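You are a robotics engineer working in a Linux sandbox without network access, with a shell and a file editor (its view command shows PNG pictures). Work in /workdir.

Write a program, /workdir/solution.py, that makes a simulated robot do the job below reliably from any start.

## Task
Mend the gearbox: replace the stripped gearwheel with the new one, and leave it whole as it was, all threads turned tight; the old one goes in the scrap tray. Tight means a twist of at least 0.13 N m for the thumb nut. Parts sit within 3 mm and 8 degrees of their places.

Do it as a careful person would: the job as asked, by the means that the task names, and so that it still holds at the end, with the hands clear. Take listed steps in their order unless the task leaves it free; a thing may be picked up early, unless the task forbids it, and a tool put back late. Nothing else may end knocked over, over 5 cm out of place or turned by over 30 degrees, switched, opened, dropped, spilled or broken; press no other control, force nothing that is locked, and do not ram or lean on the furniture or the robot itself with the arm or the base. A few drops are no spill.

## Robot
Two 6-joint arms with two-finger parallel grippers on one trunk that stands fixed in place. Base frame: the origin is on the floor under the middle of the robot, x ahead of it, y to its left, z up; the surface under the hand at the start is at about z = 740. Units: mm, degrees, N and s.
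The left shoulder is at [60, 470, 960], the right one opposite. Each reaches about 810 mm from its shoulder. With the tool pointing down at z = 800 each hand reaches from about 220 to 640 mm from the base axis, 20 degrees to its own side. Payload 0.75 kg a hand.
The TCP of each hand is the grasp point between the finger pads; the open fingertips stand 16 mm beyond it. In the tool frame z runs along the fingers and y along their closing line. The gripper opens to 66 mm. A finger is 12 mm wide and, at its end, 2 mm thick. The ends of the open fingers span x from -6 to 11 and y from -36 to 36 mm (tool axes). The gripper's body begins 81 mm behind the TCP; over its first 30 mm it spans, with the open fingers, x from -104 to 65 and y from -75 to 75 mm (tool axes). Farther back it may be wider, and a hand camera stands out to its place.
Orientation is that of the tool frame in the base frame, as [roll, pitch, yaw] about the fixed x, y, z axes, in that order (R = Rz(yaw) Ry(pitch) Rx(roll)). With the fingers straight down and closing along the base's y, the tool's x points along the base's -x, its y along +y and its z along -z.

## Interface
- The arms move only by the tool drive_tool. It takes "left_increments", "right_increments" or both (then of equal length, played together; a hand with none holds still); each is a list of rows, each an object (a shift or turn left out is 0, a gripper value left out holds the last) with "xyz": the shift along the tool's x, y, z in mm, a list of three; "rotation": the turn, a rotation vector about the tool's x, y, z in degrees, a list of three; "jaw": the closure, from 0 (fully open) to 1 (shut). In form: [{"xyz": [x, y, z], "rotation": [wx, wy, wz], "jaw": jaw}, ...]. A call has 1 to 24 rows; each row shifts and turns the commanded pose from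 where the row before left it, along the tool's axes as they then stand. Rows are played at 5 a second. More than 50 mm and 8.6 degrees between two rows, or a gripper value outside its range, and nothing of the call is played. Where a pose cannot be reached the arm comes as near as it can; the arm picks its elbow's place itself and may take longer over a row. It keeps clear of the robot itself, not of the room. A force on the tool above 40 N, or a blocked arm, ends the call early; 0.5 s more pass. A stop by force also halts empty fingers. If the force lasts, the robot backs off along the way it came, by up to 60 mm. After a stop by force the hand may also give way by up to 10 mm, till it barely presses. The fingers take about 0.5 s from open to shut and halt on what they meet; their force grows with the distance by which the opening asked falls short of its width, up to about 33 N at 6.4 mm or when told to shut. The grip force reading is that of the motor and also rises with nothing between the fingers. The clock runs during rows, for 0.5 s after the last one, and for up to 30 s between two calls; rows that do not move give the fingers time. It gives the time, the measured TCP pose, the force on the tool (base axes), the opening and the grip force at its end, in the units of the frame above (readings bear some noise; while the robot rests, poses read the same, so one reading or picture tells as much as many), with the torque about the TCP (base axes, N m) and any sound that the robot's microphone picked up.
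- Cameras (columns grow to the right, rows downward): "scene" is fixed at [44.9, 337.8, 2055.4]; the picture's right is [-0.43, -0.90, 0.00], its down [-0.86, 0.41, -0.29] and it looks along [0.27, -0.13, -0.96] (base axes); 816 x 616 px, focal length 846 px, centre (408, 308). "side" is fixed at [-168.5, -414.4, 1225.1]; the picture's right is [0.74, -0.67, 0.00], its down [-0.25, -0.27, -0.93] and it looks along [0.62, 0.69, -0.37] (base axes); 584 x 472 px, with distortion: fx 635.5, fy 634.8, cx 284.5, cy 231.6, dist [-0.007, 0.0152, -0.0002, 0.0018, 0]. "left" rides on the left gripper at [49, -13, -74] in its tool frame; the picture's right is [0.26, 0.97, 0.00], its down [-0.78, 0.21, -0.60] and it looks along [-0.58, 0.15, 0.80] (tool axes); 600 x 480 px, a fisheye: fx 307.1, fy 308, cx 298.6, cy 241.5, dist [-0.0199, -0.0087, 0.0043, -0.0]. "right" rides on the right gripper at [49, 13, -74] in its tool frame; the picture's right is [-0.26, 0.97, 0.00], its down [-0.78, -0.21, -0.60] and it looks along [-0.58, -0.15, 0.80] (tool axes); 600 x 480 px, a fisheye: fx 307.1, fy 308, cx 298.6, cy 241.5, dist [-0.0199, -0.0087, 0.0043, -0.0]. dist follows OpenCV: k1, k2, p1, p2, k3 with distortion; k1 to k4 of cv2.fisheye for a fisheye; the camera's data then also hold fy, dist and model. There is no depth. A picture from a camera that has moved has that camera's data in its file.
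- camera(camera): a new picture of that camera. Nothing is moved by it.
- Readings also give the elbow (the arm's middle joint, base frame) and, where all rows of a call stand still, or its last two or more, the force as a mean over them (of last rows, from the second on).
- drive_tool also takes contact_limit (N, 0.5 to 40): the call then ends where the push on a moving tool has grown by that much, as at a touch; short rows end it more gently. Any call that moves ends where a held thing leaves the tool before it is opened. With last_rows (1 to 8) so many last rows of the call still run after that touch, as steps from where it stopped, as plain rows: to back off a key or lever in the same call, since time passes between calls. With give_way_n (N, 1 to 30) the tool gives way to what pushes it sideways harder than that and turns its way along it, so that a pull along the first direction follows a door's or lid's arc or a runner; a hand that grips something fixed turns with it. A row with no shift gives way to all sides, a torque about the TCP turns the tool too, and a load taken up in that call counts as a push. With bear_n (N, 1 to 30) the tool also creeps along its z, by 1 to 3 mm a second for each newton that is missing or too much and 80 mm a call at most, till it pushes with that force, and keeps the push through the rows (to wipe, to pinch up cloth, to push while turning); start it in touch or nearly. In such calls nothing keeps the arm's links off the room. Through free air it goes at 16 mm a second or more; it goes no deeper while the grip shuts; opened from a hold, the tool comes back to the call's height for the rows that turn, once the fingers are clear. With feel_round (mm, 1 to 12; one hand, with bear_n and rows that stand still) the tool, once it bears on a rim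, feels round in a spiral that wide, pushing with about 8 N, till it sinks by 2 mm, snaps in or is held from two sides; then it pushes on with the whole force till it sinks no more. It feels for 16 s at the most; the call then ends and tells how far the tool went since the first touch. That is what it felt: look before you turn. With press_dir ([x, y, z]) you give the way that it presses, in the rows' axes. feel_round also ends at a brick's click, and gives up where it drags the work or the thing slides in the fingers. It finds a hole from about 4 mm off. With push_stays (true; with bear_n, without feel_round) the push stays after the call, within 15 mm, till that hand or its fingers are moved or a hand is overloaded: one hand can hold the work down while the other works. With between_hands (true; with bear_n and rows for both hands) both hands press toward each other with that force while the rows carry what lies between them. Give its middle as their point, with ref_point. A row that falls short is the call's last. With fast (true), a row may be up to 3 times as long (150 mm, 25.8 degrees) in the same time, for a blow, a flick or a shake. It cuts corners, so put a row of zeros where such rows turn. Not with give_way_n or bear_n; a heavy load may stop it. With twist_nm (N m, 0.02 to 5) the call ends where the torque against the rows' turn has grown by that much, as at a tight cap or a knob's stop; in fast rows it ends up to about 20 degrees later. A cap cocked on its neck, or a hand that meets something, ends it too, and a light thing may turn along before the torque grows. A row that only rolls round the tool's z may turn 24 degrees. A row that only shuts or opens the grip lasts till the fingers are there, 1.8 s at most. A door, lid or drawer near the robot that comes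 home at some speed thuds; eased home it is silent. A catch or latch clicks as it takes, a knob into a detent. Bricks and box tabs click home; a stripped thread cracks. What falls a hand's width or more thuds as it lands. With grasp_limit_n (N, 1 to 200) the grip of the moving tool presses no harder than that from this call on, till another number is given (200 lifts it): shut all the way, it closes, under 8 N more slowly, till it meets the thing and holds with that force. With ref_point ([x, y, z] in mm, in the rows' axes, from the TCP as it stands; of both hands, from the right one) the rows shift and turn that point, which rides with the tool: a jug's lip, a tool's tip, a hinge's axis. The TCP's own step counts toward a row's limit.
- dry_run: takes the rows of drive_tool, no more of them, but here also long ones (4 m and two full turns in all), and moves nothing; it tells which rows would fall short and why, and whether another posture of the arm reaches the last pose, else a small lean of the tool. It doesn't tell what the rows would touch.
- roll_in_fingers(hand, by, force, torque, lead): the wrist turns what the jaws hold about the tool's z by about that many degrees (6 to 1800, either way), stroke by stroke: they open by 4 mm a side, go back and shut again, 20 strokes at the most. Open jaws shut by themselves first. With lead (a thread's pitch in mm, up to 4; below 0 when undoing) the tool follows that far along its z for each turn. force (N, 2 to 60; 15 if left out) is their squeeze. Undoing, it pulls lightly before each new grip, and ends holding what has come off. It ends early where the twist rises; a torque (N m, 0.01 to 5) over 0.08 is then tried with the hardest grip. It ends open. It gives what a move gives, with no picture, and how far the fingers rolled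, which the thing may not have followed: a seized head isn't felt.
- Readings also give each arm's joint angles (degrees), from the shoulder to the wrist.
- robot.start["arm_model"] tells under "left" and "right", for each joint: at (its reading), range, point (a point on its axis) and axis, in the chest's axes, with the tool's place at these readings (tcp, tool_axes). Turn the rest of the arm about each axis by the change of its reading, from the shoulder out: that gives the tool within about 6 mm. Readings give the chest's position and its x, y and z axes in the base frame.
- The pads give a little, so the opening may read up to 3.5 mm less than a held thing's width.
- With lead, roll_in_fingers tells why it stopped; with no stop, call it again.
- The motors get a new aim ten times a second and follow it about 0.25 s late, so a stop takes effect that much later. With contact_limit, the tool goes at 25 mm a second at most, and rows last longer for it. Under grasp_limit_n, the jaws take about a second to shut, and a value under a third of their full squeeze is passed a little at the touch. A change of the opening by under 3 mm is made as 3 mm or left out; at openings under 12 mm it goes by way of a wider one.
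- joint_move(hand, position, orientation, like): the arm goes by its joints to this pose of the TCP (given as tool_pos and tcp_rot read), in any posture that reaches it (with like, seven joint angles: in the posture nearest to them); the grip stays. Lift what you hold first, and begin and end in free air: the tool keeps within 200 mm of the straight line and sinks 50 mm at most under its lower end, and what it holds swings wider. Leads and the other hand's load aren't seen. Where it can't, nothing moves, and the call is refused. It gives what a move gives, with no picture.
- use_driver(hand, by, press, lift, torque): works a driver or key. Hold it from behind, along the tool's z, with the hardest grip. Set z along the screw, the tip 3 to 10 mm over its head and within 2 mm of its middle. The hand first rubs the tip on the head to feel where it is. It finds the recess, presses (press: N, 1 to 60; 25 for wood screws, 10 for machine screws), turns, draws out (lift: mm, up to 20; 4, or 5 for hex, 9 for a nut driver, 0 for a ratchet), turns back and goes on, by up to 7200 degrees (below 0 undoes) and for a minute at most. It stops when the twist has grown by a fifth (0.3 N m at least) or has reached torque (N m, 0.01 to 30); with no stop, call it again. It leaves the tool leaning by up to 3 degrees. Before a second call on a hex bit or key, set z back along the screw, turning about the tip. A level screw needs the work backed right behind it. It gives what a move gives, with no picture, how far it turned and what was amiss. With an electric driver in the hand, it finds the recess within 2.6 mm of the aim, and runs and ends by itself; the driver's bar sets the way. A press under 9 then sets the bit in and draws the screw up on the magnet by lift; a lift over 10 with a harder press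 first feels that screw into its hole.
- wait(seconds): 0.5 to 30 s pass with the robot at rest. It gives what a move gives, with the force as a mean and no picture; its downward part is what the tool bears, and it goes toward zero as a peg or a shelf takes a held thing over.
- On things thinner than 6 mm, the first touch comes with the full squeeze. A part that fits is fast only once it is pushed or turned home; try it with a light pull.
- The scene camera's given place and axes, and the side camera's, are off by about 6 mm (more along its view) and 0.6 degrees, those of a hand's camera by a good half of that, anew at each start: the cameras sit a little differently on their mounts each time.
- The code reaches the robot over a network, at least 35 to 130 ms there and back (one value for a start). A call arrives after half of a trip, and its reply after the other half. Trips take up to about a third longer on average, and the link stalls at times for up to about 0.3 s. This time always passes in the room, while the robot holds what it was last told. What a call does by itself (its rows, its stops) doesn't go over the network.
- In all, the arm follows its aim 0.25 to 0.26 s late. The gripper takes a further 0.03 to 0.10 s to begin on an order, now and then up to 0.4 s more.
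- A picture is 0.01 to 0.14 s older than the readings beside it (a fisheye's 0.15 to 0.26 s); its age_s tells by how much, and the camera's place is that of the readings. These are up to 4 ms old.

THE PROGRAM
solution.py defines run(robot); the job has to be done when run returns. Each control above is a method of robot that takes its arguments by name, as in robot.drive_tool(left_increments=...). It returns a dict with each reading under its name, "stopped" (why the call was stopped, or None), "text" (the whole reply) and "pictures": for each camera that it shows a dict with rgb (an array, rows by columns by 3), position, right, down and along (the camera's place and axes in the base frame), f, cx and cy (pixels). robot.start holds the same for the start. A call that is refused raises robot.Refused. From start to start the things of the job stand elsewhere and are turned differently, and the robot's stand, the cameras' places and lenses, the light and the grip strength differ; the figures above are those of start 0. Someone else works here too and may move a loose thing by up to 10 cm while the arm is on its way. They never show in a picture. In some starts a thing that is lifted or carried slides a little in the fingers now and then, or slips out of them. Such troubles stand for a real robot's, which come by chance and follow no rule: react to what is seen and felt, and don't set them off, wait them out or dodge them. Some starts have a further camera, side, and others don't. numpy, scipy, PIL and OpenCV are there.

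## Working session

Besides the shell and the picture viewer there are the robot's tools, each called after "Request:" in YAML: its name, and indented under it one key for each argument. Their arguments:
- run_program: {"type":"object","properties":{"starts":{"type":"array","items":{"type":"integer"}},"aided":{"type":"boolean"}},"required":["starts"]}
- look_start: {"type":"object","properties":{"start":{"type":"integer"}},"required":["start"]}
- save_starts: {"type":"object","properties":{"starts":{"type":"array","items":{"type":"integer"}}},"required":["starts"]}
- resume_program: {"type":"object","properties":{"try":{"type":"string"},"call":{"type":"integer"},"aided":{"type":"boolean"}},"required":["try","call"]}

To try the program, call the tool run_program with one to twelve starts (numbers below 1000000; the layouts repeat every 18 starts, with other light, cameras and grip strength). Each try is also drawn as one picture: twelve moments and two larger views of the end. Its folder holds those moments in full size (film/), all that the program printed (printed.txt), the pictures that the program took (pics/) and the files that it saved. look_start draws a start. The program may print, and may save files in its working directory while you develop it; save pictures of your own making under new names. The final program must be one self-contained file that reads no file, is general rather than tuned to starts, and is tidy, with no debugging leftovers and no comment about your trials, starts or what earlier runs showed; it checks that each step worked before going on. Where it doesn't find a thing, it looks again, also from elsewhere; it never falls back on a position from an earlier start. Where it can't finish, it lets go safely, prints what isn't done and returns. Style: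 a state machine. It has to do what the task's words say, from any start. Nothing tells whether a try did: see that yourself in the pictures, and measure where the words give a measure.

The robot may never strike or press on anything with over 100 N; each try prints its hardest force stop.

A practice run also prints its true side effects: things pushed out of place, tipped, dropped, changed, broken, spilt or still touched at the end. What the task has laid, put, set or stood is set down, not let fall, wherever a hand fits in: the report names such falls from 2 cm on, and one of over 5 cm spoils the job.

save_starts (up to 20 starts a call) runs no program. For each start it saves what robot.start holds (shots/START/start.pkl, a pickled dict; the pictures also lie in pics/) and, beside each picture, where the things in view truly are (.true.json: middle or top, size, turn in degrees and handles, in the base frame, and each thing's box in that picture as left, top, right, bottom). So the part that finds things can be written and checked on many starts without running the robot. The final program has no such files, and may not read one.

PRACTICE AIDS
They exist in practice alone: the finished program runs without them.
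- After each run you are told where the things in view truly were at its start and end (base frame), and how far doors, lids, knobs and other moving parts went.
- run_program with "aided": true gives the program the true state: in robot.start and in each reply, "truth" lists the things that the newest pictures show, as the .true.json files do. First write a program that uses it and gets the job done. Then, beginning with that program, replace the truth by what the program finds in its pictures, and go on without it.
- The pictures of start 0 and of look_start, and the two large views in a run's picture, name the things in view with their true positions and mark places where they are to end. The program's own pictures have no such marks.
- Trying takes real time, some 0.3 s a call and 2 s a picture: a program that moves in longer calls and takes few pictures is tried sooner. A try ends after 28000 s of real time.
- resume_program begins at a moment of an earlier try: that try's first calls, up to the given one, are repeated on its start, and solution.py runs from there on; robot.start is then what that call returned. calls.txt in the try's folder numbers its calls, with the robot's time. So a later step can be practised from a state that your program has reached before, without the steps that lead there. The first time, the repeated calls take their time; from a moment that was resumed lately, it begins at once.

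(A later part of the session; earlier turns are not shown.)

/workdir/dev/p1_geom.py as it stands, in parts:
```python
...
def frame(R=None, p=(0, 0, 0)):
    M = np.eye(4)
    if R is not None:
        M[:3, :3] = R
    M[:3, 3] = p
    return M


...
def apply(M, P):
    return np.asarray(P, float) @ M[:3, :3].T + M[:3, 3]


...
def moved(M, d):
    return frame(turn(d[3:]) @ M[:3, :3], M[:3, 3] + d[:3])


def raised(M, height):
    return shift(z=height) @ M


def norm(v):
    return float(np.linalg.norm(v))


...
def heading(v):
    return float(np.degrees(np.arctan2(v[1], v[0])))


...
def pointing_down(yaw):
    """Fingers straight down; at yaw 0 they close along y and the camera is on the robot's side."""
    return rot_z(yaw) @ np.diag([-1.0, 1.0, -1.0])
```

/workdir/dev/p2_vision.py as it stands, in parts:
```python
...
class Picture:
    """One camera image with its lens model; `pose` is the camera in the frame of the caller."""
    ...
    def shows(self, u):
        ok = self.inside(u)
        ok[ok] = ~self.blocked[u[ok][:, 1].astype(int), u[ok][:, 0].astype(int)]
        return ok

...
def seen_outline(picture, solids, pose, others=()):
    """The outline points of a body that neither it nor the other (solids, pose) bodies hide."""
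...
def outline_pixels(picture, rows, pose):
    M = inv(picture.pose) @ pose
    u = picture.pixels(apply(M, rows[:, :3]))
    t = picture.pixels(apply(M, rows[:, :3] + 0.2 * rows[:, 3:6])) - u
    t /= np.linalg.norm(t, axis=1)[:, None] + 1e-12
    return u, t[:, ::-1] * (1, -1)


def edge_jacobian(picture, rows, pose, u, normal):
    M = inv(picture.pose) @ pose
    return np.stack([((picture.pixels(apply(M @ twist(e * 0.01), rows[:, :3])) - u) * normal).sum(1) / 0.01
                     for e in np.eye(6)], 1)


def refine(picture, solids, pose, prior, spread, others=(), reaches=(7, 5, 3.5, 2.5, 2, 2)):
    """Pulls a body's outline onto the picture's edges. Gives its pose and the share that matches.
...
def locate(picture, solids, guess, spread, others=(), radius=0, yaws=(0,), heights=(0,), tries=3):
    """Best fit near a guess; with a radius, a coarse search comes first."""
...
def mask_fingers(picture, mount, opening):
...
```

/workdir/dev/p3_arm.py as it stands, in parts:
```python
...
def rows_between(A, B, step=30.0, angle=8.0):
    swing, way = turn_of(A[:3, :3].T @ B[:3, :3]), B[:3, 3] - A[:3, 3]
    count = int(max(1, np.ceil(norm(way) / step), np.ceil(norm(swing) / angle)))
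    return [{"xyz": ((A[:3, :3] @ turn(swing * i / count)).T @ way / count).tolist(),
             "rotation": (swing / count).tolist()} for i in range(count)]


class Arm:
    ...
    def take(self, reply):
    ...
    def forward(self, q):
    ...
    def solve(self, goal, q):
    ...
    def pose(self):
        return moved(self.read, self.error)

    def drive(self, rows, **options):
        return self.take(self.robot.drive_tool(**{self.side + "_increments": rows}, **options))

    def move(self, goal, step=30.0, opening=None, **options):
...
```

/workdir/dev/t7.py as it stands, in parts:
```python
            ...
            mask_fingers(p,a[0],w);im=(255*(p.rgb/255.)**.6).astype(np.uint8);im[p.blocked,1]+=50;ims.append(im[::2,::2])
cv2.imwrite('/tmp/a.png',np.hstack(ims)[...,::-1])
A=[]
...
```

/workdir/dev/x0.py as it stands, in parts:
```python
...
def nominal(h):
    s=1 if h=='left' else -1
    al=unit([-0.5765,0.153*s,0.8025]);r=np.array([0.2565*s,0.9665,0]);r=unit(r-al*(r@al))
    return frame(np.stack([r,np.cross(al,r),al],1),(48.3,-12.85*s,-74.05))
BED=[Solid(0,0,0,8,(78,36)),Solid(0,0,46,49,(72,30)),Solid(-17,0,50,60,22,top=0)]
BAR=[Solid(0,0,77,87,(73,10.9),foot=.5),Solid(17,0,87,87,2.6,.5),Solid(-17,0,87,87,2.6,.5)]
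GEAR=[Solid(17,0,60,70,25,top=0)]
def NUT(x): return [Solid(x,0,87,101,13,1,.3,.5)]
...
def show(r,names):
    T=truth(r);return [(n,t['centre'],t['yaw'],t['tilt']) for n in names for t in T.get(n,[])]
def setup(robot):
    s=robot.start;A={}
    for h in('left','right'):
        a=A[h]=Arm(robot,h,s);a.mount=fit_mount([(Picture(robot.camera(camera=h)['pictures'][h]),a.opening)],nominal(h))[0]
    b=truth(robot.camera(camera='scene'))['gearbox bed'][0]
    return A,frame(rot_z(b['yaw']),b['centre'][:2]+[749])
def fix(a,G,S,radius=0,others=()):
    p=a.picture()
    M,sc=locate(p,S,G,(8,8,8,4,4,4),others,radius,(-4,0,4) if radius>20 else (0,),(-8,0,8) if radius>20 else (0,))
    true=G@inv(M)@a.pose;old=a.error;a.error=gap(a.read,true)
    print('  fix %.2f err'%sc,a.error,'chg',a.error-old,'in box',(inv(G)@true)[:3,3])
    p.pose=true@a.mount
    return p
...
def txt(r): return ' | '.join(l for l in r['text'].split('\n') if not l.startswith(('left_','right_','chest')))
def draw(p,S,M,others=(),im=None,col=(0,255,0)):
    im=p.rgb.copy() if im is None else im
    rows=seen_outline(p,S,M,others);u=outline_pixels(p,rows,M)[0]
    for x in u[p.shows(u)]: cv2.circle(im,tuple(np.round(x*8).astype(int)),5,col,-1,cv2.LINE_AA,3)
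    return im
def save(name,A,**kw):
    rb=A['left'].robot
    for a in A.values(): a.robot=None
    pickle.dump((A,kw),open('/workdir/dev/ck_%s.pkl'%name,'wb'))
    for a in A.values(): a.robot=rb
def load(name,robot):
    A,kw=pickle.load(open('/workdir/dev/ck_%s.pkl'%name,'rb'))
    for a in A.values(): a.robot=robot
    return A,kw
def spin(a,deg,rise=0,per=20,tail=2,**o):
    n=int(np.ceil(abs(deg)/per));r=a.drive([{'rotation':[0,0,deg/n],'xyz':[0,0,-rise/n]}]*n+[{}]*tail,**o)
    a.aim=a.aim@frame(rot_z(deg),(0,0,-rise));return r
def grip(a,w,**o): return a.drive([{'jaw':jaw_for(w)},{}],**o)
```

Request:
run_program:
  starts: [0]
  aided: true

```text
start 0: the program ran to its end; ended at 74 s after 54 calls; force stops 0; side effects: gb nut1 is still touched; picture: runs/006_start0/film.png
truly, at the start (base frame, mm): gearbox bed middle [357.0, 122.0, 799.0], turned -65.0 degrees; idler gear middle [350.0, 137.0, 809.0], turned -65.0 degrees; gearwheel middle [414.0, 327.0, 757.0], turned 135.0 degrees; bearing bar middle [357.0, 122.0, 831.0], turned -65.0 degrees; thumb nut middle [330.0, 178.0, 843.0], turned -65.0 degrees; thumb nut middle [383.0, 66.0, 843.0], turned -65.0 degrees; stripped gearwheel middle [364.0, 106.0, 817.0], turned -65.0 degrees; scrap top [445.0, -42.0, 753.0], turned 149.0 degrees; scrap tray middle [445.0, -42.0, 760.0], turned 149.0 degrees; gearbox work board middle [388.0, 107.0, 744.0], turned -81.0 degrees; blue club t-shirt middle [514.0, -415.0, 775.0], its own corners (two of the hem, then the upper outer ends) [[539.0, -474.0, 741.0], [491.0, -424.0, 741.0], [525.0, -309.0, 741.0], [553.0, -390.0, 741.0]], the middle of its top edge [536.0, -399.0, 817.0], 17% lying open
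truly, at the end (base frame, mm): gearbox bed middle [358.0, 121.0, 799.0], turned -64.0 degrees; idler gear middle [350.0, 136.0, 809.0], turned -64.0 degrees; gearwheel middle [415.0, 326.0, 757.0], turned 136.0 degrees; bearing bar middle [358.0, 121.0, 831.0], turned -64.0 degrees; thumb nut middle [331.0, 177.0, 847.0], turned -72.0 degrees; thumb nut middle [384.0, 65.0, 843.0], turned -64.0 degrees; stripped gearwheel middle [365.0, 105.0, 817.0], turned -64.0 degrees; scrap top [446.0, -43.0, 753.0], turned 149.0 degrees; gearbox work board middle [389.0, 106.0, 744.0], turned -81.0 degrees; scrap tray middle [446.0, -43.0, 760.0], turned 149.0 degrees; gearbox leaflet middle [704.0, 207.0, 873.0], turned -97.0 degrees; blue club t-shirt middle [514.0, -415.0, 775.0], its own corners (two of the hem, then the upper outer ends) [[539.0, -474.0, 741.0], [491.0, -424.0, 741.0], [525.0, -309.0, 741.0], [553.0, -390.0, 741.0]], the middle of its top edge [536.0, -399.0, 817.0], 17% lying open
w 34.5 0.1 j6 -87.2 [-59.04  -1.33 113.2 ] [ 0.92 -0.74 -2.28] [0.04, -0.02, -0.01]
shut clock: 42.2 | left joints allow a turn about the tool's z of: [80.0, -260.0] w 25.5 13.0 j6 -87.3 [-60.46  -2.   113.1 ] [ 0.65 -0.44 -0.8 ] [0.26, 0.12, -0.05]
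240 clock: 45.6 | left joints allow a turn about the tool's z of: [320.0, -20.0] w 25.5 13.5 j6 152.5 [-62.79  -0.14 113.6 ] [-2.67  3.82 -2.3 ] [-0.06, -0.09, -0.02]
     [('thumb nut', [330.0, 177.0, 845.0], -63.0, 0), ('thumb nut', [384.0, 65.0, 843.0], -64.0, 0), ('gearbox bed', [357.0, 121.0, 799.0], -64.0, 0)]
back clock: 50.2 | left joints allow a turn about the tool's z of: [80.0, -260.0] w 34.5 0.1 j6 -87.3 [-59.48  -1.57 114.6 ] [-0.17  0.34 -1.93] [0.06, 0.02, -0.02]
shut clock: 51.8 | left joints allow a turn about the tool's z of: [80.0, -260.0] w 25.5 16.6 j6 -87.1 [-60.32  -2.17 114.8 ] [ 0.25 -0.13  0.28] [0.15, 0.19, 0.02]
240 clock: 55.2 | left joints allow a turn about the tool's z of: [320.0, -20.0] w 25.2 15.8 j6 152.2 [-62.39   0.01 115.  ] [0.57 0.42 0.56] [0.05, -0.03, -0.06]
     [('thumb nut', [331.0, 177.0, 846.0], 172.0, 0), ('thumb nut', [384.0, 65.0, 843.0], -64.0, 0), ('gearbox bed', [357.0, 121.0, 799.0], -64.0, 0)]
back clock: 59.7 | left joints allow a turn about the tool's z of: [80.0, -260.0] w 34.2 0.1 j6 -87.2 [-59.58  -1.3  116.2 ] [ 0.62 -0.52 -1.18] [0.08, 0.17, 0.04]
shut clock: 61.2 | left joints allow a turn about the tool's z of: [80.0, -260.0] w 25.5 12.7 j6 -87.3 [-60.2   -1.45 116.1 ] [-1.09  1.14 -0.6 ] [-0.14, -0.08, 0.01]
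240 clock: 64.6 | left joints allow a turn about the tool's z of: [320.0, -20.0] w 25.5 12.7 j6 152.0 [-61.72   0.03 116.8 ] [-0.61  2.11 -0.19] [0.07, 0.01, -0.04]
     [('thumb nut', [331.0, 177.0, 846.0], 52.0, 0), ('thumb nut', [384.0, 65.0, 843.0], -64.0, 0), ('gearbox bed', [358.0, 121.0, 799.0], -64.0, 0)]
back clock: 69.1 | left joints allow a turn about the tool's z of: [80.0, -260.0] w 33.5 0.0 j6 -87.2 [-59.7  -1.8 117.3] [ 0.79 -0.76 -1.52] [0.03, 0.02, -0.01]
shut clock: 70.5 | left joints allow a turn about the tool's z of: [80.0, -260.0] w 25.2 12.8 j6 -87.1 [-60.11  -1.72 117.4 ] [ 0.07  0.13 -0.6 ] [-0.19, -0.07, 0.06]
240 clock: 73.8 | left joints allow a turn about the tool's z of: [320.0, -20.0] w 25.2 13.0 j6 152.0 [-61.09  -0.04 117.9 ] [0.63 0.31 0.79] [0.21, 0.15, -0.03]
     [('thumb nut', [331.0, 177.0, 847.0], -72.0, 0), ('thumb nut', [384.0, 65.0, 843.0], -64.0, 0), ('gearbox bed', [358.0, 121.0, 799.0], -64.0, 0)]
```

```bash
cd /workdir/runs/006_start0; head -38 printed.txt | sed 's/left joints allow a turn about the tool.s z of//' | cut -c1-170; sed -n '15,22p;52,54p' calls.txt
```

```text
  fix 0.78 err [ 3.2   7.47  2.4   4.18  0.46 -0.29] chg [ 3.2   7.47  2.4   4.18  0.46 -0.29] in box [-39.74   4.85 184.9 ]
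  move off [ 3.61 -3.42  4.9   0.01  1.09 -0.08] [ 4.2 -4.8 -1.6] 
  fix 0.76 err [ 5.76  8.74 -0.27  3.1   1.9  -0.84] chg [ 2.55  1.27 -2.67 -1.08  1.44 -0.55] in box [-57.45   4.67 142.23]
  move off [ 1.36  2.25 -1.37  0.22  0.11 -0.01] [ 2.1 -1.   3. ] 
  move off [-0.54 -1.05  0.03 -0.21 -0.17 -0.01] [ 0.   0.2 -6. ] 
  move off [-2.34  0.45 -0.17  0.5   0.53 -0.01] [-4.5  4.9  0.4] 
  fix 0.73 err [ 6.67 11.38  2.97  1.72  2.16 -1.  ] chg [ 0.92  2.64  3.23 -1.38  0.26 -0.16] in box [-65.4    0.01 125.07]
  move off [ 3.08  1.28  0.67 -0.31 -0.33  0.1 ] [ 1.  -0.9  6.1] 
  move off [ 1.78  0.68  0.47 -0.22 -0.14  0.7 ] [-1.9  4.7  1.6] 
  move off [ 1.08  0.38  0.37  0.24 -0.47 -0.23] [-2.6  5.4  2.9] 
  fix 0.76 err [ 5.23  8.83 -1.08  3.22  1.17 -1.06] chg [-1.44 -2.54 -4.05  1.5  -0.99 -0.07] in box [-60.2   -1.24 103.32]
  move off [-4.26 -2.56  0.52  0.04  0.27 -0.82] [ 4.8 -4.4 -3.6] 
  move off [ 0.34  1.64 -1.98  0.13  0.12  0.48] [ 0.1 -0.6  2.1] 
  move off [ 0.44  1.04  1.22  0.12  0.17 -0.32] [-0.2  0.2 -5. ] 
  fix 0.73 err [ 4.54  8.15 -1.8   3.11  1.39 -1.31] chg [-0.69 -0.69 -0.71 -0.12  0.22 -0.24] in box [-62.43  -0.08 107.5 ]
CK 16.7
shut clock: 18.2 | : [80.0, -260.0] w 25.0 33.7 j6 -87.5 [-62.06  -0.47 107.9 ] [ 1.63 -1.36 -3.52] [-0.09, -0.14, 0.05]
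     [('thumb nut', [330.0, 178.0, 843.0], -65.0, 0), ('thumb nut', [383.0, 66.0, 843.0], -65.0, 0), ('gearbox bed', [357.0, 122.0, 800.0], -65.0, 0)]
5 clock: 19.5 | : [90.0, -250.0] w 25.0 32.4 j6 -82.7 [-61.7   -0.64 108.  ] [ 2.74 -2.71  0.1 ] [-0.01, 0.06, -0.02]
5 clock: 20.7 | : [90.0, -250.0] w 25.0 33.1 j6 -77.3 [-61.7   -0.64 108.  ] [ 2.53 -1.78 -0.37] [0.06, 0.06, -0.01]
5 clock: 21.8 | : [100.0, -240.0] w 25.0 33.0 j6 -72.4 [-61.65  -0.78 108.1 ] [ 2.98 -2.38 -0.08] [-0.08, 0.0, 0.0]
5 clock: 23.0 | : [100.0, -240.0] w 25.0 32.8 j6 -67.6 [-61.52  -0.73 108.1 ] [ 2.2  -1.71  0.27] [0.05, 0.14, -0.04]
     [('thumb nut', [330.0, 178.0, 843.0], -46.0, 0), ('thumb nut', [383.0, 66.0, 843.0], -65.0, 0), ('gearbox bed', [357.0, 122.0, 799.0], -65.0, 0)]
220 clock: 26.3 | : [320.0, -20.0] w 25.0 32.7 j6 152.6 [-62.14  -0.88 108.8 ] [-2.08  3.04 -1.33] [-0.14, -0.06, -0.04]
     [('thumb nut', [330.0, 178.0, 844.0], 174.0, 0), ('thumb nut', [383.0, 66.0, 843.0], -64.0, 0), ('gearbox bed', [357.0, 122.0, 800.0], -64.0, 0)]
back clock: 30.7 | : [80.0, -260.0] w 34.0 0.0 j6 -87.1 [-59.4   -1.39 110.6 ] [ 2.65 -2.66 -2.41] [0.17, 0.08, 0.0]
shut clock: 32.8 | : [80.0, -260.0] w 25.5 16.0 j6 -87.4 [-61.04  -2.06 110.8 ] [ 0.23  0.2  -0.83] [0.08, 0.08, -0.02]
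240 clock: 36.1 | : [320.0, -20.0] w 25.5 16.1 j6 152.3 [-63.17  -0.73 111.4 ] [-0.18  1.38 -0.02] [0.12, 0.22, -0.02]
     [('thumb nut', [330.0, 177.0, 844.0], 56.0, 0), ('thumb nut', [383.0, 66.0, 843.0], -64.0, 0), ('gearbox bed', [357.0, 122.0, 799.0], -64.0, 0)]
back clock: 40.8 | : [80.0, -260.0] w 34.5 0.1 j6 -87.2 [-59.04  -1.33 113.2 ] [ 0.92 -0.74 -2.28] [0.04, -0.02, -0.01]
shut clock: 42.2 | : [80.0, -260.0] w 25.5 13.0 j6 -87.3 [-60.46  -2.   113.1 ] [ 0.65 -0.44 -0.8 ] [0.26, 0.12, -0.05]
240 clock: 45.6 | : [320.0, -20.0] w 25.5 13.5 j6 152.5 [-62.79  -0.14 113.6 ] [-2.67  3.82 -2.3 ] [-0.06, -0.09, -0.02]
     [('thumb nut', [330.0, 177.0, 845.0], -63.0, 0), ('thumb nut', [384.0, 65.0, 843.0], -64.0, 0), ('gearbox bed', [357.0, 121.0, 799.0], -64.0, 0)]
back clock: 50.2 | : [80.0, -260.0] w 34.5 0.1 j6 -87.3 [-59.48  -1.57 114.6 ] [-0.17  0.34 -1.93] [0.06, 0.02, -0.02]
shut clock: 51.8 | : [80.0, -260.0] w 25.5 16.6 j6 -87.1 [-60.32  -2.17 114.8 ] [ 0.25 -0.13  0.28] [0.15, 0.19, 0.02]
240 clock: 55.2 | : [320.0, -20.0] w 25.2 15.8 j6 152.2 [-62.39   0.01 115.  ] [0.57 0.42 0.56] [0.05, -0.03, -0.06]
     [('thumb nut', [331.0, 177.0, 846.0], 172.0, 0), ('thumb nut', [384.0, 65.0, 843.0], -64.0, 0), ('gearbox bed', [357.0, 121.0, 799.0], -64.0, 0)]
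back clock: 59.7 | : [80.0, -260.0] w 34.2 0.1 j6 -87.2 [-59.58  -1.3  116.2 ] [ 0.62 -0.52 -1.18] [0.08, 0.17, 0.04]
15 13.7 s camera
16 14.7 s drive_tool
17 15.7 s drive_tool
18 16.7 s drive_tool
19 16.8 s camera
20 18.2 s drive_tool
21 18.3 s camera
22 19.5 s drive_tool
52 73.8 s drive_tool
53 73.9 s camera
54 74.0 s camera
```

```bash
cd /workdir/dev && cat > t8.py <<'EOF'
from x0 import *
import json,glob,sys
def loadpic(f):
    c=json.load(open(f[:-4]+'.json'));c['rgb']=cv2.imread(f)[...,::-1];return Picture(c)
if __name__=='__main__':
  A,kw=pickle.load(open('ck_n0.pkl','rb'));a=A['left'];G=kw['G'];S=BED+BAR+GEAR+NUT(62)+NUT(-62)
  ims=[]
  for f in sorted(glob.glob('../runs/006_start0/pics/*left.png'))[3:9]:
    p=loadpic(f);read=p.pose@inv(nominal('left'));p.pose=moved(read,a.error)@a.mount;mask_fingers(p,a.mount,66)
    M,sc=locate(p,S,G,(8,8,8,4,4,4),(),15)
    rows=seen_outline(p,S,M);u,n=outline_pixels(p,rows,M);ok=p.shows(u);J=edge_jacobian(p,rows[ok],M,u[ok],n[ok])
    print(f[-12:],sc,gap(read,G@inv(M)@moved(read,a.error)),np.sqrt(np.diag(np.linalg.inv(J.T@J)))*1.0)
    ims.append(draw(p,S,M)[:300])
  cv2.imwrite('/tmp/a.png',np.vstack([np.hstack(ims[r*3:r*3+3]) for r in range(2)])[...,::-1])
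EOF
python3 t8.py
```

```text
008_left.png 0.7558659473776782 [ 5.58  8.8  -0.09  3.27  1.9  -0.81] [0.12 0.1  0.23 0.09 0.08 0.07]
012_left.png 0.7402488503555311 [ 6.34 11.23  2.94  1.83  2.23 -0.98] [0.12 0.09 0.21 0.09 0.07 0.07]
017_left.png 0.755826174990592 [ 4.82  8.9  -1.32  3.25  1.21 -1.08] [0.1  0.09 0.2  0.08 0.07 0.07]
021_left.png 0.7300661586486895 [ 4.43  8.25 -1.63  3.18  1.39 -1.3 ] [0.11 0.09 0.2  0.09 0.07 0.07]
024_left.png 0.7038213253609861 [ 3.84  8.41 -3.5   2.86  0.93 -1.23] [0.11 0.09 0.2  0.09 0.07 0.07]
029_left.png 0.6171966612983552 [ 4.47  9.52 -1.3   2.42  0.97 -1.28] [0.12 0.09 0.18 0.07 0.08 0.07]
```

View /tmp/a.png

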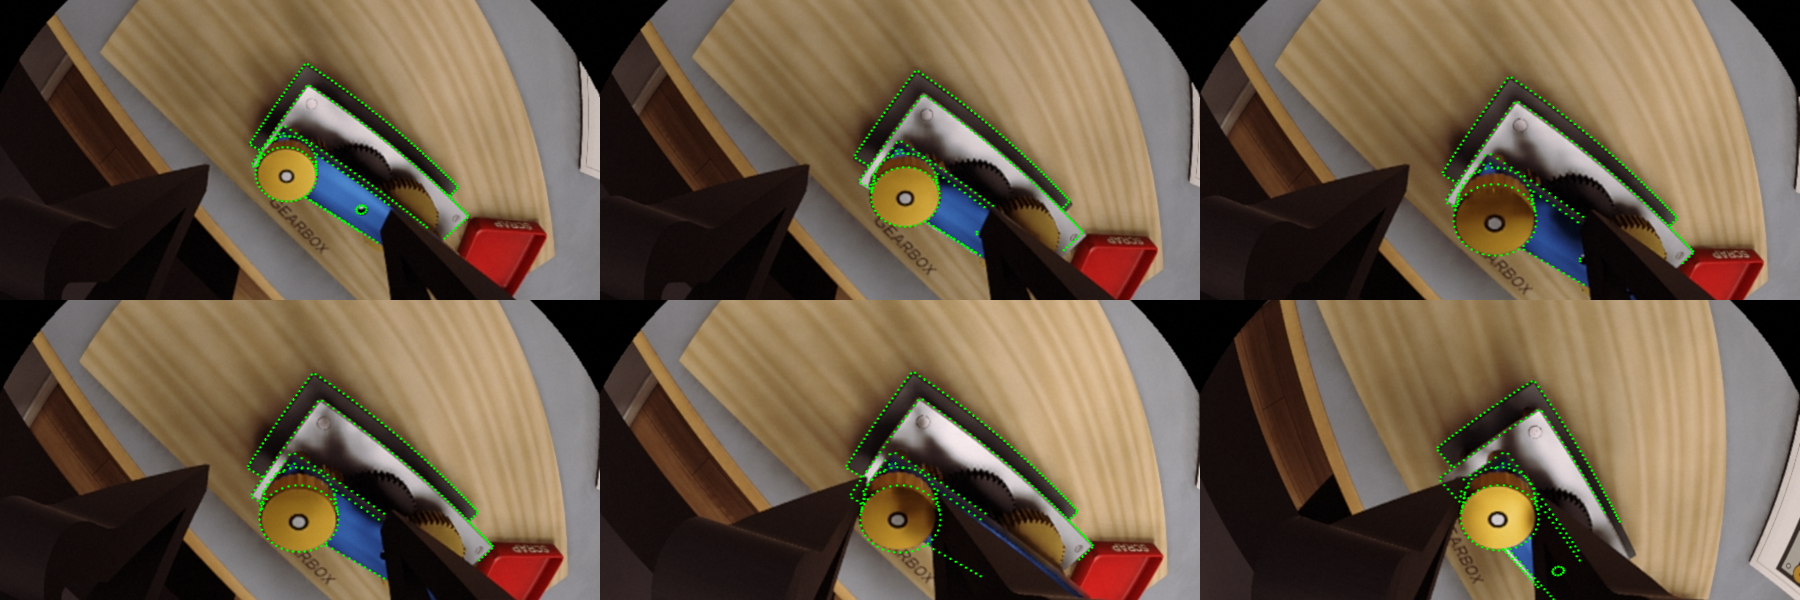

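```bash
cd /workdir/dev && cat > ../solution.py <<'EOF'
import sys;sys.path.insert(0,'/workdir/dev')
from x0 import *
def run(robot):
    A,G=setup(robot);a=A['left'];S=BED+BAR+GEAR+NUT(62)+NUT(-62)
    import io,contextlib
    log=[]
    def quiet(r=0):
        with contextlib.redirect_stdout(io.StringIO()): fix(a,G,S,r)
        log.append((tag,a.solve(a.aim,a.joints),a.solve(a.read,a.joints),a.solve(a.pose,a.joints),a.force))
    for yw in (heading(G[:3,0])+30,heading(G[:3,0])+90):
        tag='go'
        a.move(frame(pointing_down(yw),apply(G,(-20,0,165))));quiet(46)
        q0=a.solve(a.aim,a.joints)
        for k in [2,2.5,'w',2,1.5,1,.5,0,-.5,-1,'w',-.5,0,.5,1,1.5,2,2.5]:
            tag=k
            if k=='w': a.take(robot.wait(seconds=2))
            else:
                M=a.forward(q0+k*np.array([1,-1,1,1,1,1]))[0];a.drive(rows_between(a.aim,M)+[{}]);a.aim=M
            quiet(12)
    with open('out.txt','w') as f:
        np.set_printoptions(precision=2,suppress=True,linewidth=200,floatmode='fixed',sign=' ')
        for tag,c,r,t,F in log: print('%4s'%tag,c-r,t-r,r.round(0).astype(int) if tag=='go' else '',file=f)
EOF
```

```text
(no output)
```

Request:
run_program:
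  starts: [16]
  aided: true

```text
start 16: the program ran to its end; ended at 58 s after 79 calls; force stops 0; side effects: none; picture: runs/007_start16/film.png
truly, at the start (base frame, mm): gearbox bed middle [355.0, 87.0, 799.0], turned -70.0 degrees; idler gear middle [349.0, 103.0, 809.0], turned -70.0 degrees; gearwheel middle [410.0, 245.0, 757.0], turned 40.0 degrees; bearing bar middle [355.0, 87.0, 831.0], turned -70.0 degrees; thumb nut middle [334.0, 146.0, 843.0], turned -70.0 degrees; thumb nut middle [376.0, 29.0, 843.0], turned -70.0 degrees; stripped gearwheel middle [361.0, 71.0, 817.0], turned -70.0 degrees; scrap top [349.0, -108.0, 753.0], turned -14.0 degrees; scrap tray middle [349.0, -108.0, 760.0], turned -14.0 degrees; gearbox work board middle [325.0, 53.0, 744.0], turned -87.0 degrees; gearbox leaflet middle [662.0, 47.0, 873.0], turned -85.0 degrees; tape measure middle [650.0, 604.0, 773.0], turned -115.0 degrees; enamel mug middle [750.0, 514.0, 780.0], turned -40.0 degrees; blue club t-shirt middle [464.0, -415.0, 775.0], its own corners (two of the hem, then the upper outer ends) [[488.0, -475.0, 741.0], [441.0, -424.0, 741.0], [475.0, -309.0, 741.0], [503.0, -390.0, 741.0]], the middle of its top edge [486.0, -399.0, 817.0], 17% lying open
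truly, at the end (base frame, mm): gearbox bed middle [355.0, 87.0, 799.0], turned -70.0 degrees; idler gear middle [349.0, 103.0, 809.0], turned -70.0 degrees; gearwheel middle [410.0, 245.0, 757.0], turned 40.0 degrees; bearing bar middle [355.0, 87.0, 831.0], turned -70.0 degrees; thumb nut middle [334.0, 146.0, 843.0], turned -70.0 degrees; thumb nut middle [376.0, 29.0, 843.0], turned -70.0 degrees; stripped gearwheel middle [361.0, 71.0, 817.0], turned -70.0 degrees; scrap top [349.0, -108.0, 753.0], turned -14.0 degrees; gearbox work board middle [325.0, 53.0, 744.0], turned -87.0 degrees; scrap tray middle [349.0, -108.0, 760.0], turned -14.0 degrees; gearbox leaflet middle [662.0, 47.0, 873.0], turned -85.0 degrees; blue club t-shirt middle [464.0, -415.0, 775.0], its own corners (two of the hem, then the upper outer ends) [[488.0, -475.0, 741.0], [441.0, -424.0, 741.0], [475.0, -309.0, 741.0], [503.0, -390.0, 741.0]], the middle of its top edge [486.0, -399.0, 817.0], 17% lying open
```

```bash
cd /workdir/runs; cat 007*/out.txt
```

```text
  go [-0.08 -0.00 -0.28  0.74 -0.26 -0.52] [-0.04  0.66 -2.00  0.13  3.04  3.11] [52 26 83 -1 72 12]
   2 [-0.13 -1.40  0.26  1.00  0.21 -0.14] [-0.17  0.23 -1.22  0.36  2.19  2.87] 
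 2.5 [-0.09 -1.31  0.12  1.24  0.41 -0.43] [-0.03  0.15 -1.17  0.15  2.25  3.18] 
   w [-0.10 -1.24  0.08  1.24  0.38 -0.43] [-0.06  0.11 -1.11  0.19  2.20  3.06] 
   2 [-0.32 -0.71 -0.31  0.91 -0.09 -0.81] [-0.23  0.07 -0.92  0.45  1.98  2.72] 
 1.5 [-0.21 -0.20 -0.27  0.57 -0.37 -0.25] [-0.12  0.32 -1.45  0.26  2.52  3.05] 
   1 [-0.22 -0.08 -0.06  0.59 -0.49 -0.51] [-0.15  0.37 -1.49  0.27  2.56  2.98] 
 0.5 [-0.15 -0.03 -0.10  0.60 -0.30 -0.69] [-0.14  0.37 -1.47  0.28  2.52  2.94] 
   0 [ 0.03  0.00 -0.19  0.46 -0.20 -0.22] [-0.03  0.59 -1.87  0.19  2.86  3.12] 
-0.5 [-0.14  0.08 -0.26  0.59 -0.31 -0.50] [-0.11  0.54 -1.76  0.23  2.77  2.96] 
  -1 [-0.17  0.19 -0.34  0.58 -0.00 -0.31] [-0.28  0.55 -1.93  0.55  2.98  2.60] 
   w [-0.16  0.13 -0.24  0.58 -0.05 -0.30] [-0.24  0.24 -1.54  0.48  2.56  2.64] 
-0.5 [ 0.04 -0.36  0.05  0.90  0.28  0.07] [-0.12  0.37 -1.58  0.20  2.44  2.89] 
   0 [-0.14 -0.85  0.17  0.87  0.21 -0.53] [-0.11  0.39 -1.43  0.05  2.35  2.99] 
 0.5 [ 0.09 -1.35  0.37  0.76  0.22 -0.00] [-0.15  0.27 -1.24  0.26  2.21  2.97] 
   1 [ 0.00 -1.36  0.21  1.00  0.42 -0.40] [-0.24  0.21 -1.16  0.43  2.13  2.71] 
 1.5 [ 0.05 -1.72  0.66  0.92 -0.17 -0.08] [-0.25  0.14 -1.14  0.42  2.22  2.64] 
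   2 [-0.06 -1.58  0.59  1.16 -0.08 -0.51] [-0.20  0.26 -1.30  0.35  2.34  2.81] 
 2.5 [ 0.06 -1.24  0.17  0.95 -0.05 -0.20] [-0.11  0.04 -0.95  0.22  1.82  2.91] 
  go [-0.22 -0.72 -0.52  0.53 -0.18 -0.16] [-0.46  0.17 -0.95  0.74  1.74  1.93] [52 24 85 -1 70 70]
   2 [-0.06 -1.24  0.08  0.98  0.14 -0.28] [-0.27  0.22 -1.08  0.40  1.66  2.38] 
 2.5 [ 0.00 -1.34  0.27  1.17  0.14 -0.01] [-0.44  0.14 -0.86  0.68  1.68  2.18] 
   w [-0.02 -1.23  0.16  1.17  0.14 -0.03] [-0.45  0.23 -1.00  0.69  1.82  2.17] 
   2 [-0.15 -0.68 -0.36  0.75 -0.27 -0.28] [-0.29  0.25 -1.09  0.50  1.85  2.38] 
 1.5 [-0.13 -0.12 -0.67  0.62  0.16 -0.49] [-0.43  0.19 -0.94  0.77  1.77  2.05] 
   1 [-0.22  0.29 -0.69  0.54 -0.06 -0.32] [-0.41  0.18 -0.95  0.67  1.75  2.01] 
 0.5 [-0.00  0.22 -0.33  0.45 -0.17 -0.22] [-0.47 -0.13 -0.47  0.83  1.41  1.89] 
   0 [-0.20  0.11 -0.19  0.64 -0.45 -0.54] [-0.38 -0.01 -0.67  0.69  1.51  2.10] 
-0.5 [-0.08  0.18 -0.32  0.39 -0.45 -0.11] [-0.42 -0.06 -0.56  0.81  1.44  2.06] 
  -1 [-0.32  0.27 -0.33  0.84 -0.57 -0.65] [-0.26 -0.09 -0.58  0.53  1.42  2.36] 
   w [-0.28  0.16 -0.24  0.80 -0.46 -0.60] [-0.30 -0.11 -0.56  0.56  1.37  2.32] 
-0.5 [ 0.17 -0.35  0.19  0.73  0.12 -0.16] [-0.39 -0.11 -0.55  0.63  1.39  2.16] 
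   0 [ 0.09 -0.86  0.33  0.90 -0.10 -0.06] [-0.35 -0.02 -0.69  0.65  1.52  2.22] 
 0.5 [ 0.14 -1.33  0.39  0.87  0.16 -0.24] [-0.46  0.05 -0.71  0.75  1.53  1.95] 
   1 [ 0.02 -1.35  0.26  0.95  0.13 -0.12] [-0.43  0.15 -0.89  0.70  1.66  2.04] 
 1.5 [-0.11 -1.49  0.40  1.19  0.11 -0.26] [-0.44  0.32 -1.20  0.72  2.02  2.11] 
   2 [ 0.11 -1.35  0.20  0.98  0.14 -0.20] [-0.31  0.17 -0.99  0.53  1.81  2.31] 
 2.5 [-0.07 -1.30  0.22  1.24  0.28 -0.20] [-0.46  0.25 -0.98  0.74  1.75  2.11] 
```

```bash
cd /workdir/dev && cat > t9.py <<'EOF'
from t8 import *
A,kw=pickle.load(open('ck_n0.pkl','rb'));a=A['left'];G=kw['G'];S=BED+BAR+GEAR+NUT(62)+NUT(-62)
ims=[]
for f in ['012','017']:
    p=loadpic('../runs/006_start0/pics/%s_left.png'%f);read=p.pose@inv(nominal('left'));p.pose=moved(read,a.error)@a.mount;mask_fingers(p,a.mount,66)
    print(read[:3,3],a.solve(read,a.joints))
    for sp in ((8,8,8,4,4,4),(.1,.1,.1,.05,.05,.05)):
        M,sc=refine(p,S,G,G,sp);print(sc,gap(read,G@inv(M)@moved(read,a.error)))
    M,sc=locate(p,S,G,(8,8,8,4,4,4),(),15)
    im=cv2.resize(p.rgb[50:270,230:490],None,fx=3.4,fy=3.4,interpolation=cv2.INTER_CUBIC)
    rows=seen_outline(p,S,M);u=outline_pixels(p,rows,M)[0]
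    for x in u[p.shows(u)]: cv2.circle(im,tuple(np.round(((x-[230,50]+.5)*3.4-.5)*8).astype(int)),8,(0,255,0),-1,cv2.LINE_AA,3)
    ims.append(im)
cv2.imwrite('/tmp/a.png',np.hstack(ims)[...,::-1])
EOF
python3 t9.py
```

```text
[323.02 170.04 871.1 ] [ 48.42  15.31 107.6    0.82  54.09 -86.27]
0.7389203086668973 [ 6.33 11.22  2.93  1.84  2.22 -0.99]
0.6504205540712525 [ 4.72  8.24 -1.77  3.11  1.4  -1.3 ]
[325.6  167.12 853.62] [ 49.31  17.84 107.64  -1.43  51.66 -84.08]
0.7541679785634207 [ 4.83  8.91 -1.32  3.24  1.21 -1.08]
0.5100784711400251 [ 4.85  8.54 -1.86  3.06  1.42 -1.32]
```

View /tmp/a.png

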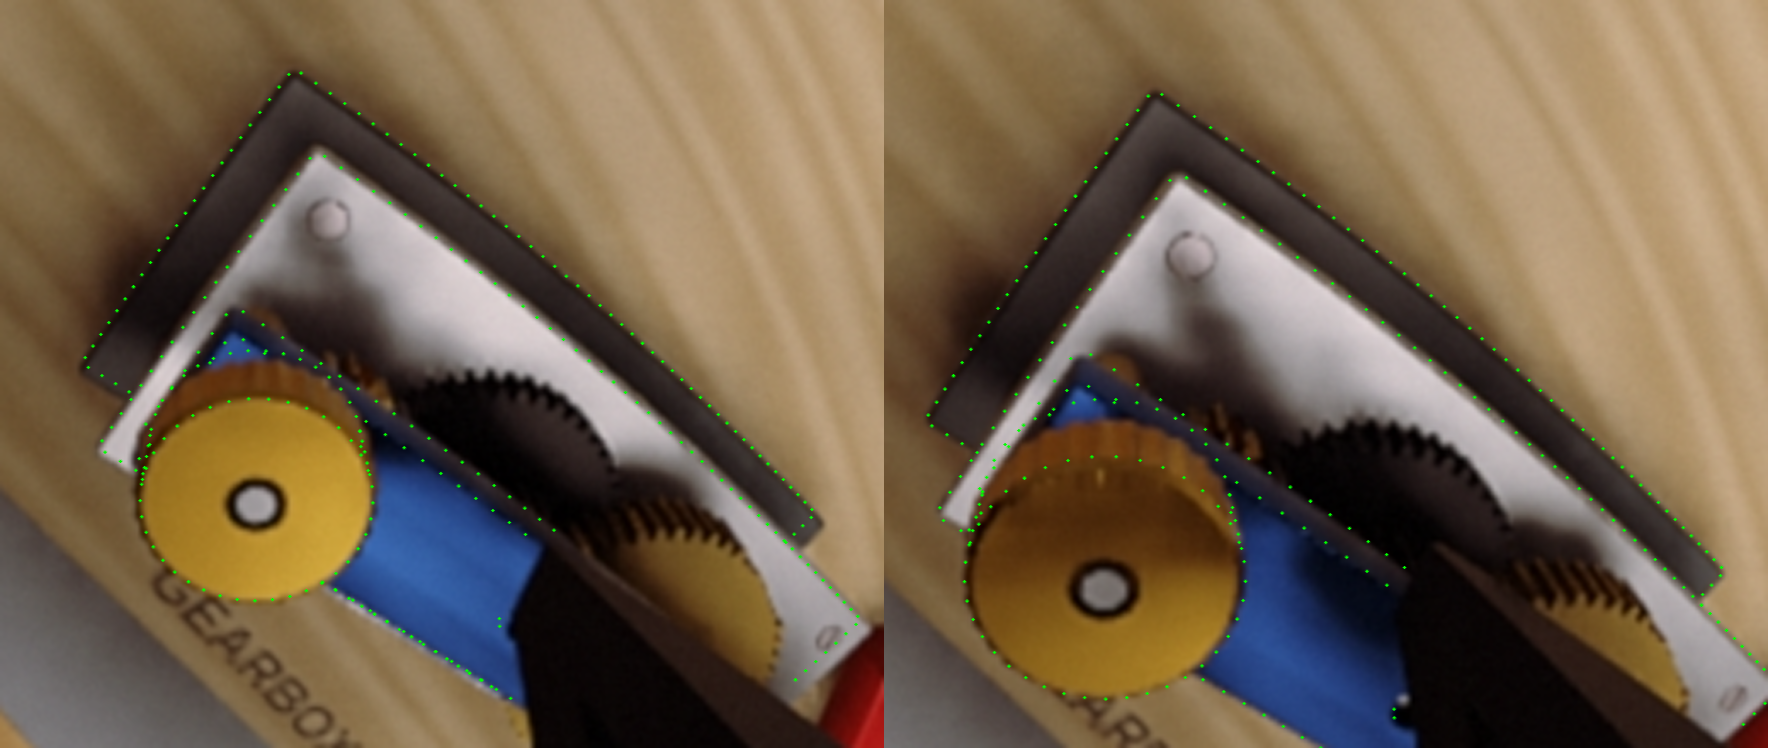

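```bash
cd /workdir/dev && cat > ../solution.py <<'EOF'
import sys;sys.path.insert(0,'/workdir/dev')
from x0 import *
import time
def run(robot):
    A,kw=load('n0',robot);a=A['left'];G=kw['G']
    def rep(tag):
        r=a.reply;print(tag,txt(r)[:300],'w',a.opening,r['left_grip_force'],'j6',a.joints[5],(inv(G)@a.pose)[:3,3],a.force,time.time()%1000//1)
    def tr(): print('    ',show(robot.camera(camera='left'),['thumb nut','gearbox bed']))
    rep('start')
    for k in range(5):
        a.take(robot.roll_in_fingers(hand='left',by=-1800,force=15,torque=0.5,lead=-1.0));rep('roll');tr()
        if 'off' in a.reply['text'] or 'room' in a.reply['text']: break
    robot.camera(camera='side')
EOF
```

```text
(no output)
```

Request:
resume_program:
  try: "runs/006_start0"
  call: 18
  aided: true

```text
start 0: the program ran to its end; ended at 230 s after 11 calls; force stops 0; side effects: none; picture: runs/008_start0/film.png
truly, at the start (base frame, mm): gearbox bed middle [357.0, 122.0, 799.0], turned -65.0 degrees; idler gear middle [350.0, 137.0, 809.0], turned -65.0 degrees; gearwheel middle [414.0, 327.0, 757.0], turned 135.0 degrees; bearing bar middle [357.0, 122.0, 831.0], turned -65.0 degrees; thumb nut middle [330.0, 178.0, 843.0], turned -65.0 degrees; thumb nut middle [383.0, 66.0, 843.0], turned -65.0 degrees; stripped gearwheel middle [364.0, 106.0, 817.0], turned -65.0 degrees; scrap top [445.0, -42.0, 753.0], turned 149.0 degrees; scrap tray middle [445.0, -42.0, 760.0], turned 149.0 degrees; gearbox work board middle [388.0, 107.0, 744.0], turned -81.0 degrees; blue club t-shirt middle [514.0, -415.0, 775.0], its own corners (two of the hem, then the upper outer ends) [[539.0, -474.0, 741.0], [491.0, -424.0, 741.0], [525.0, -309.0, 741.0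], [553.0, -390.0, 741.0]], the middle of its top edge [536.0, -399.0, 817.0], 17% lying open
truly, at the end (base frame, mm): gearbox bed middle [351.0, 241.0, 799.0], turned 67.0 degrees; idler gear middle [344.0, 225.0, 809.0], turned 65.0 degrees; gearwheel middle [414.0, 328.0, 757.0], turned 136.0 degrees; bearing bar middle [351.0, 241.0, 831.0], turned 67.0 degrees; thumb nut middle [327.0, 184.0, 844.0], turned 164.0 degrees; thumb nut middle [375.0, 298.0, 843.0], turned 67.0 degrees; stripped gearwheel middle [358.0, 256.0, 817.0], turned 65.0 degrees; scrap top [446.0, -41.0, 753.0], turned 149.0 degrees; gearbox work board middle [389.0, 108.0, 744.0], turned -81.0 degrees; scrap tray middle [446.0, -41.0, 760.0], turned 149.0 degrees; gearbox leaflet middle [704.0, 207.0, 873.0], turned -97.0 degrees; blue club t-shirt middle [514.0, -415.0, 775.0], its own corners (two of the hem, then the upper outer ends) [[539.0, -474.0, 741.0], [491.0, -424.0, 741.0], [525.0, -309.0, 741.0], [553.0, -390.0, 741.0]], the middle of its top edge [536.0, -399.0, 817.0], 17% lying open
start clock: 16.7 | left joints allow a turn about the tool's z of: [80.0, -260.0] w 66.0 0.1 j6 -87.6 [-62.43  -0.08 107.5 ] [-0.2  0.2 -5. ] 904.0
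roll clock: 96.5 | fingers rolled: -421.0 | strokes: 4 w 66.0 0.1 j6 171.4 [-56.89  -1.45  94.4 ] [ 0.06 -0.13 -0.11] 948.0
     [('thumb nut', [327.0, 180.0, 844.0], -16.0, 0), ('thumb nut', [382.0, 69.0, 843.0], -64.0, 0), ('gearbox bed', [355.0, 124.0, 799.0], -64.0, 0)]
roll clock: 163.7 | fingers rolled: -118.0 | strokes: 3 w 66.0 0.1 j6 154.2 [-57.29   3.15  78.3 ] [-1.27  1.45 -0.25] 989.0
     [('thumb nut', [339.0, 171.0, 844.0], 119.0, 0), ('thumb nut', [374.0, 290.0, 843.0], 73.0, 0), ('gearbox bed', [357.0, 230.0, 799.0], 73.0, 0)]
roll clock: 211.0 | fingers rolled: 0.0 | strokes: 0 | stopped: the grip shut on nothing w 18.0 15.4 j6 58.3 [-53.3   -5.33  78.4 ] [ 0.88 -0.97  5.08] 17.0
     [('thumb nut', [345.0, 172.0, 844.0], 93.0, 0), ('thumb nut', [376.0, 292.0, 843.0], 76.0, 0), ('gearbox bed', [360.0, 232.0, 799.0], 76.0, 0)]
roll clock: 227.9 | fingers rolled: -61.0 | strokes: 2 | stopped: the grip shut on nothing w 0.0 25.6 j6 140.0 [-40.64 -10.13  82.1 ] [-1.73  1.53  1.22] 28.0
     [('thumb nut', [327.0, 184.0, 844.0], 164.0, 0), ('thumb nut', [375.0, 298.0, 843.0], 67.0, 0), ('gearbox bed', [351.0, 241.0, 799.0], 67.0, 0)]
roll clock: 230.0 | fingers rolled: 0.0 | strokes: 0 | stopped: the jaws are shut, and hold nothing w 0.0 25.8 j6 140.0 [-40.73 -10.09  82.  ] [-1.67  1.28  1.17] 29.0
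     [('thumb nut', [327.0, 184.0, 844.0], 164.0, 0), ('thumb nut', [375.0, 298.0, 843.0], 67.0, 0), ('gearbox bed', [351.0, 241.0, 799.0], 67.0, 0)]
```

```bash
cd /workdir/dev
cat > ../solution.py <<'EOF'
import sys;sys.path.insert(0,'/workdir/dev')
from x0 import *
import time
def run(robot):
    A,kw=load('n0',robot);a=A['left'];G=kw['G']
    def rep(tag):
        r=a.reply;print(tag,r['clock'],r['stopped'] or '','w',a.opening,r['left_grip_force'],'j6',a.joints[5],(inv(G)@a.pose)[:3,3],a.force)
    def tr():
        s=show(robot.camera(camera='left'),['thumb nut','gearbox bed']);print('    ',s[0][1:],s[-1][1:]);return s[0][1][2]
    rep('start')
    grip(a,36);spin(a,75,per=24,tail=0);rep('j');goal=a.pose.copy();goal[:3,3]=apply(G,(-62,0,107.5))
    for k in range(17):
        grip(a,0,grasp_limit_n=200 if k==0 else 15)
        spin(a,-325,.9,per=24,tail=0);z=tr()
        if z>=853:
            d=a.pose[2,3];a.move(raised(a.pose,3));rep('pull');z2=tr()
            if z2>z+1: break
            a.move(raised(a.pose,d-a.pose[2,3]))
        grip(a,36)
        try: spin(a,325,per=66,tail=0,fast=True)
        except robot.Refused as e: print(e);spin(a,325,per=24,tail=0)
        rep('back')
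        g=raised(goal,z-843)
        if norm(gap(a.pose,g)[:3])>1.5: a.move(g)
    a.move(raised(a.pose,25));rep('up');tr()
    save('n1',A,G=G)
    robot.camera(camera='side')
EOF
```

```text
(no output)
```

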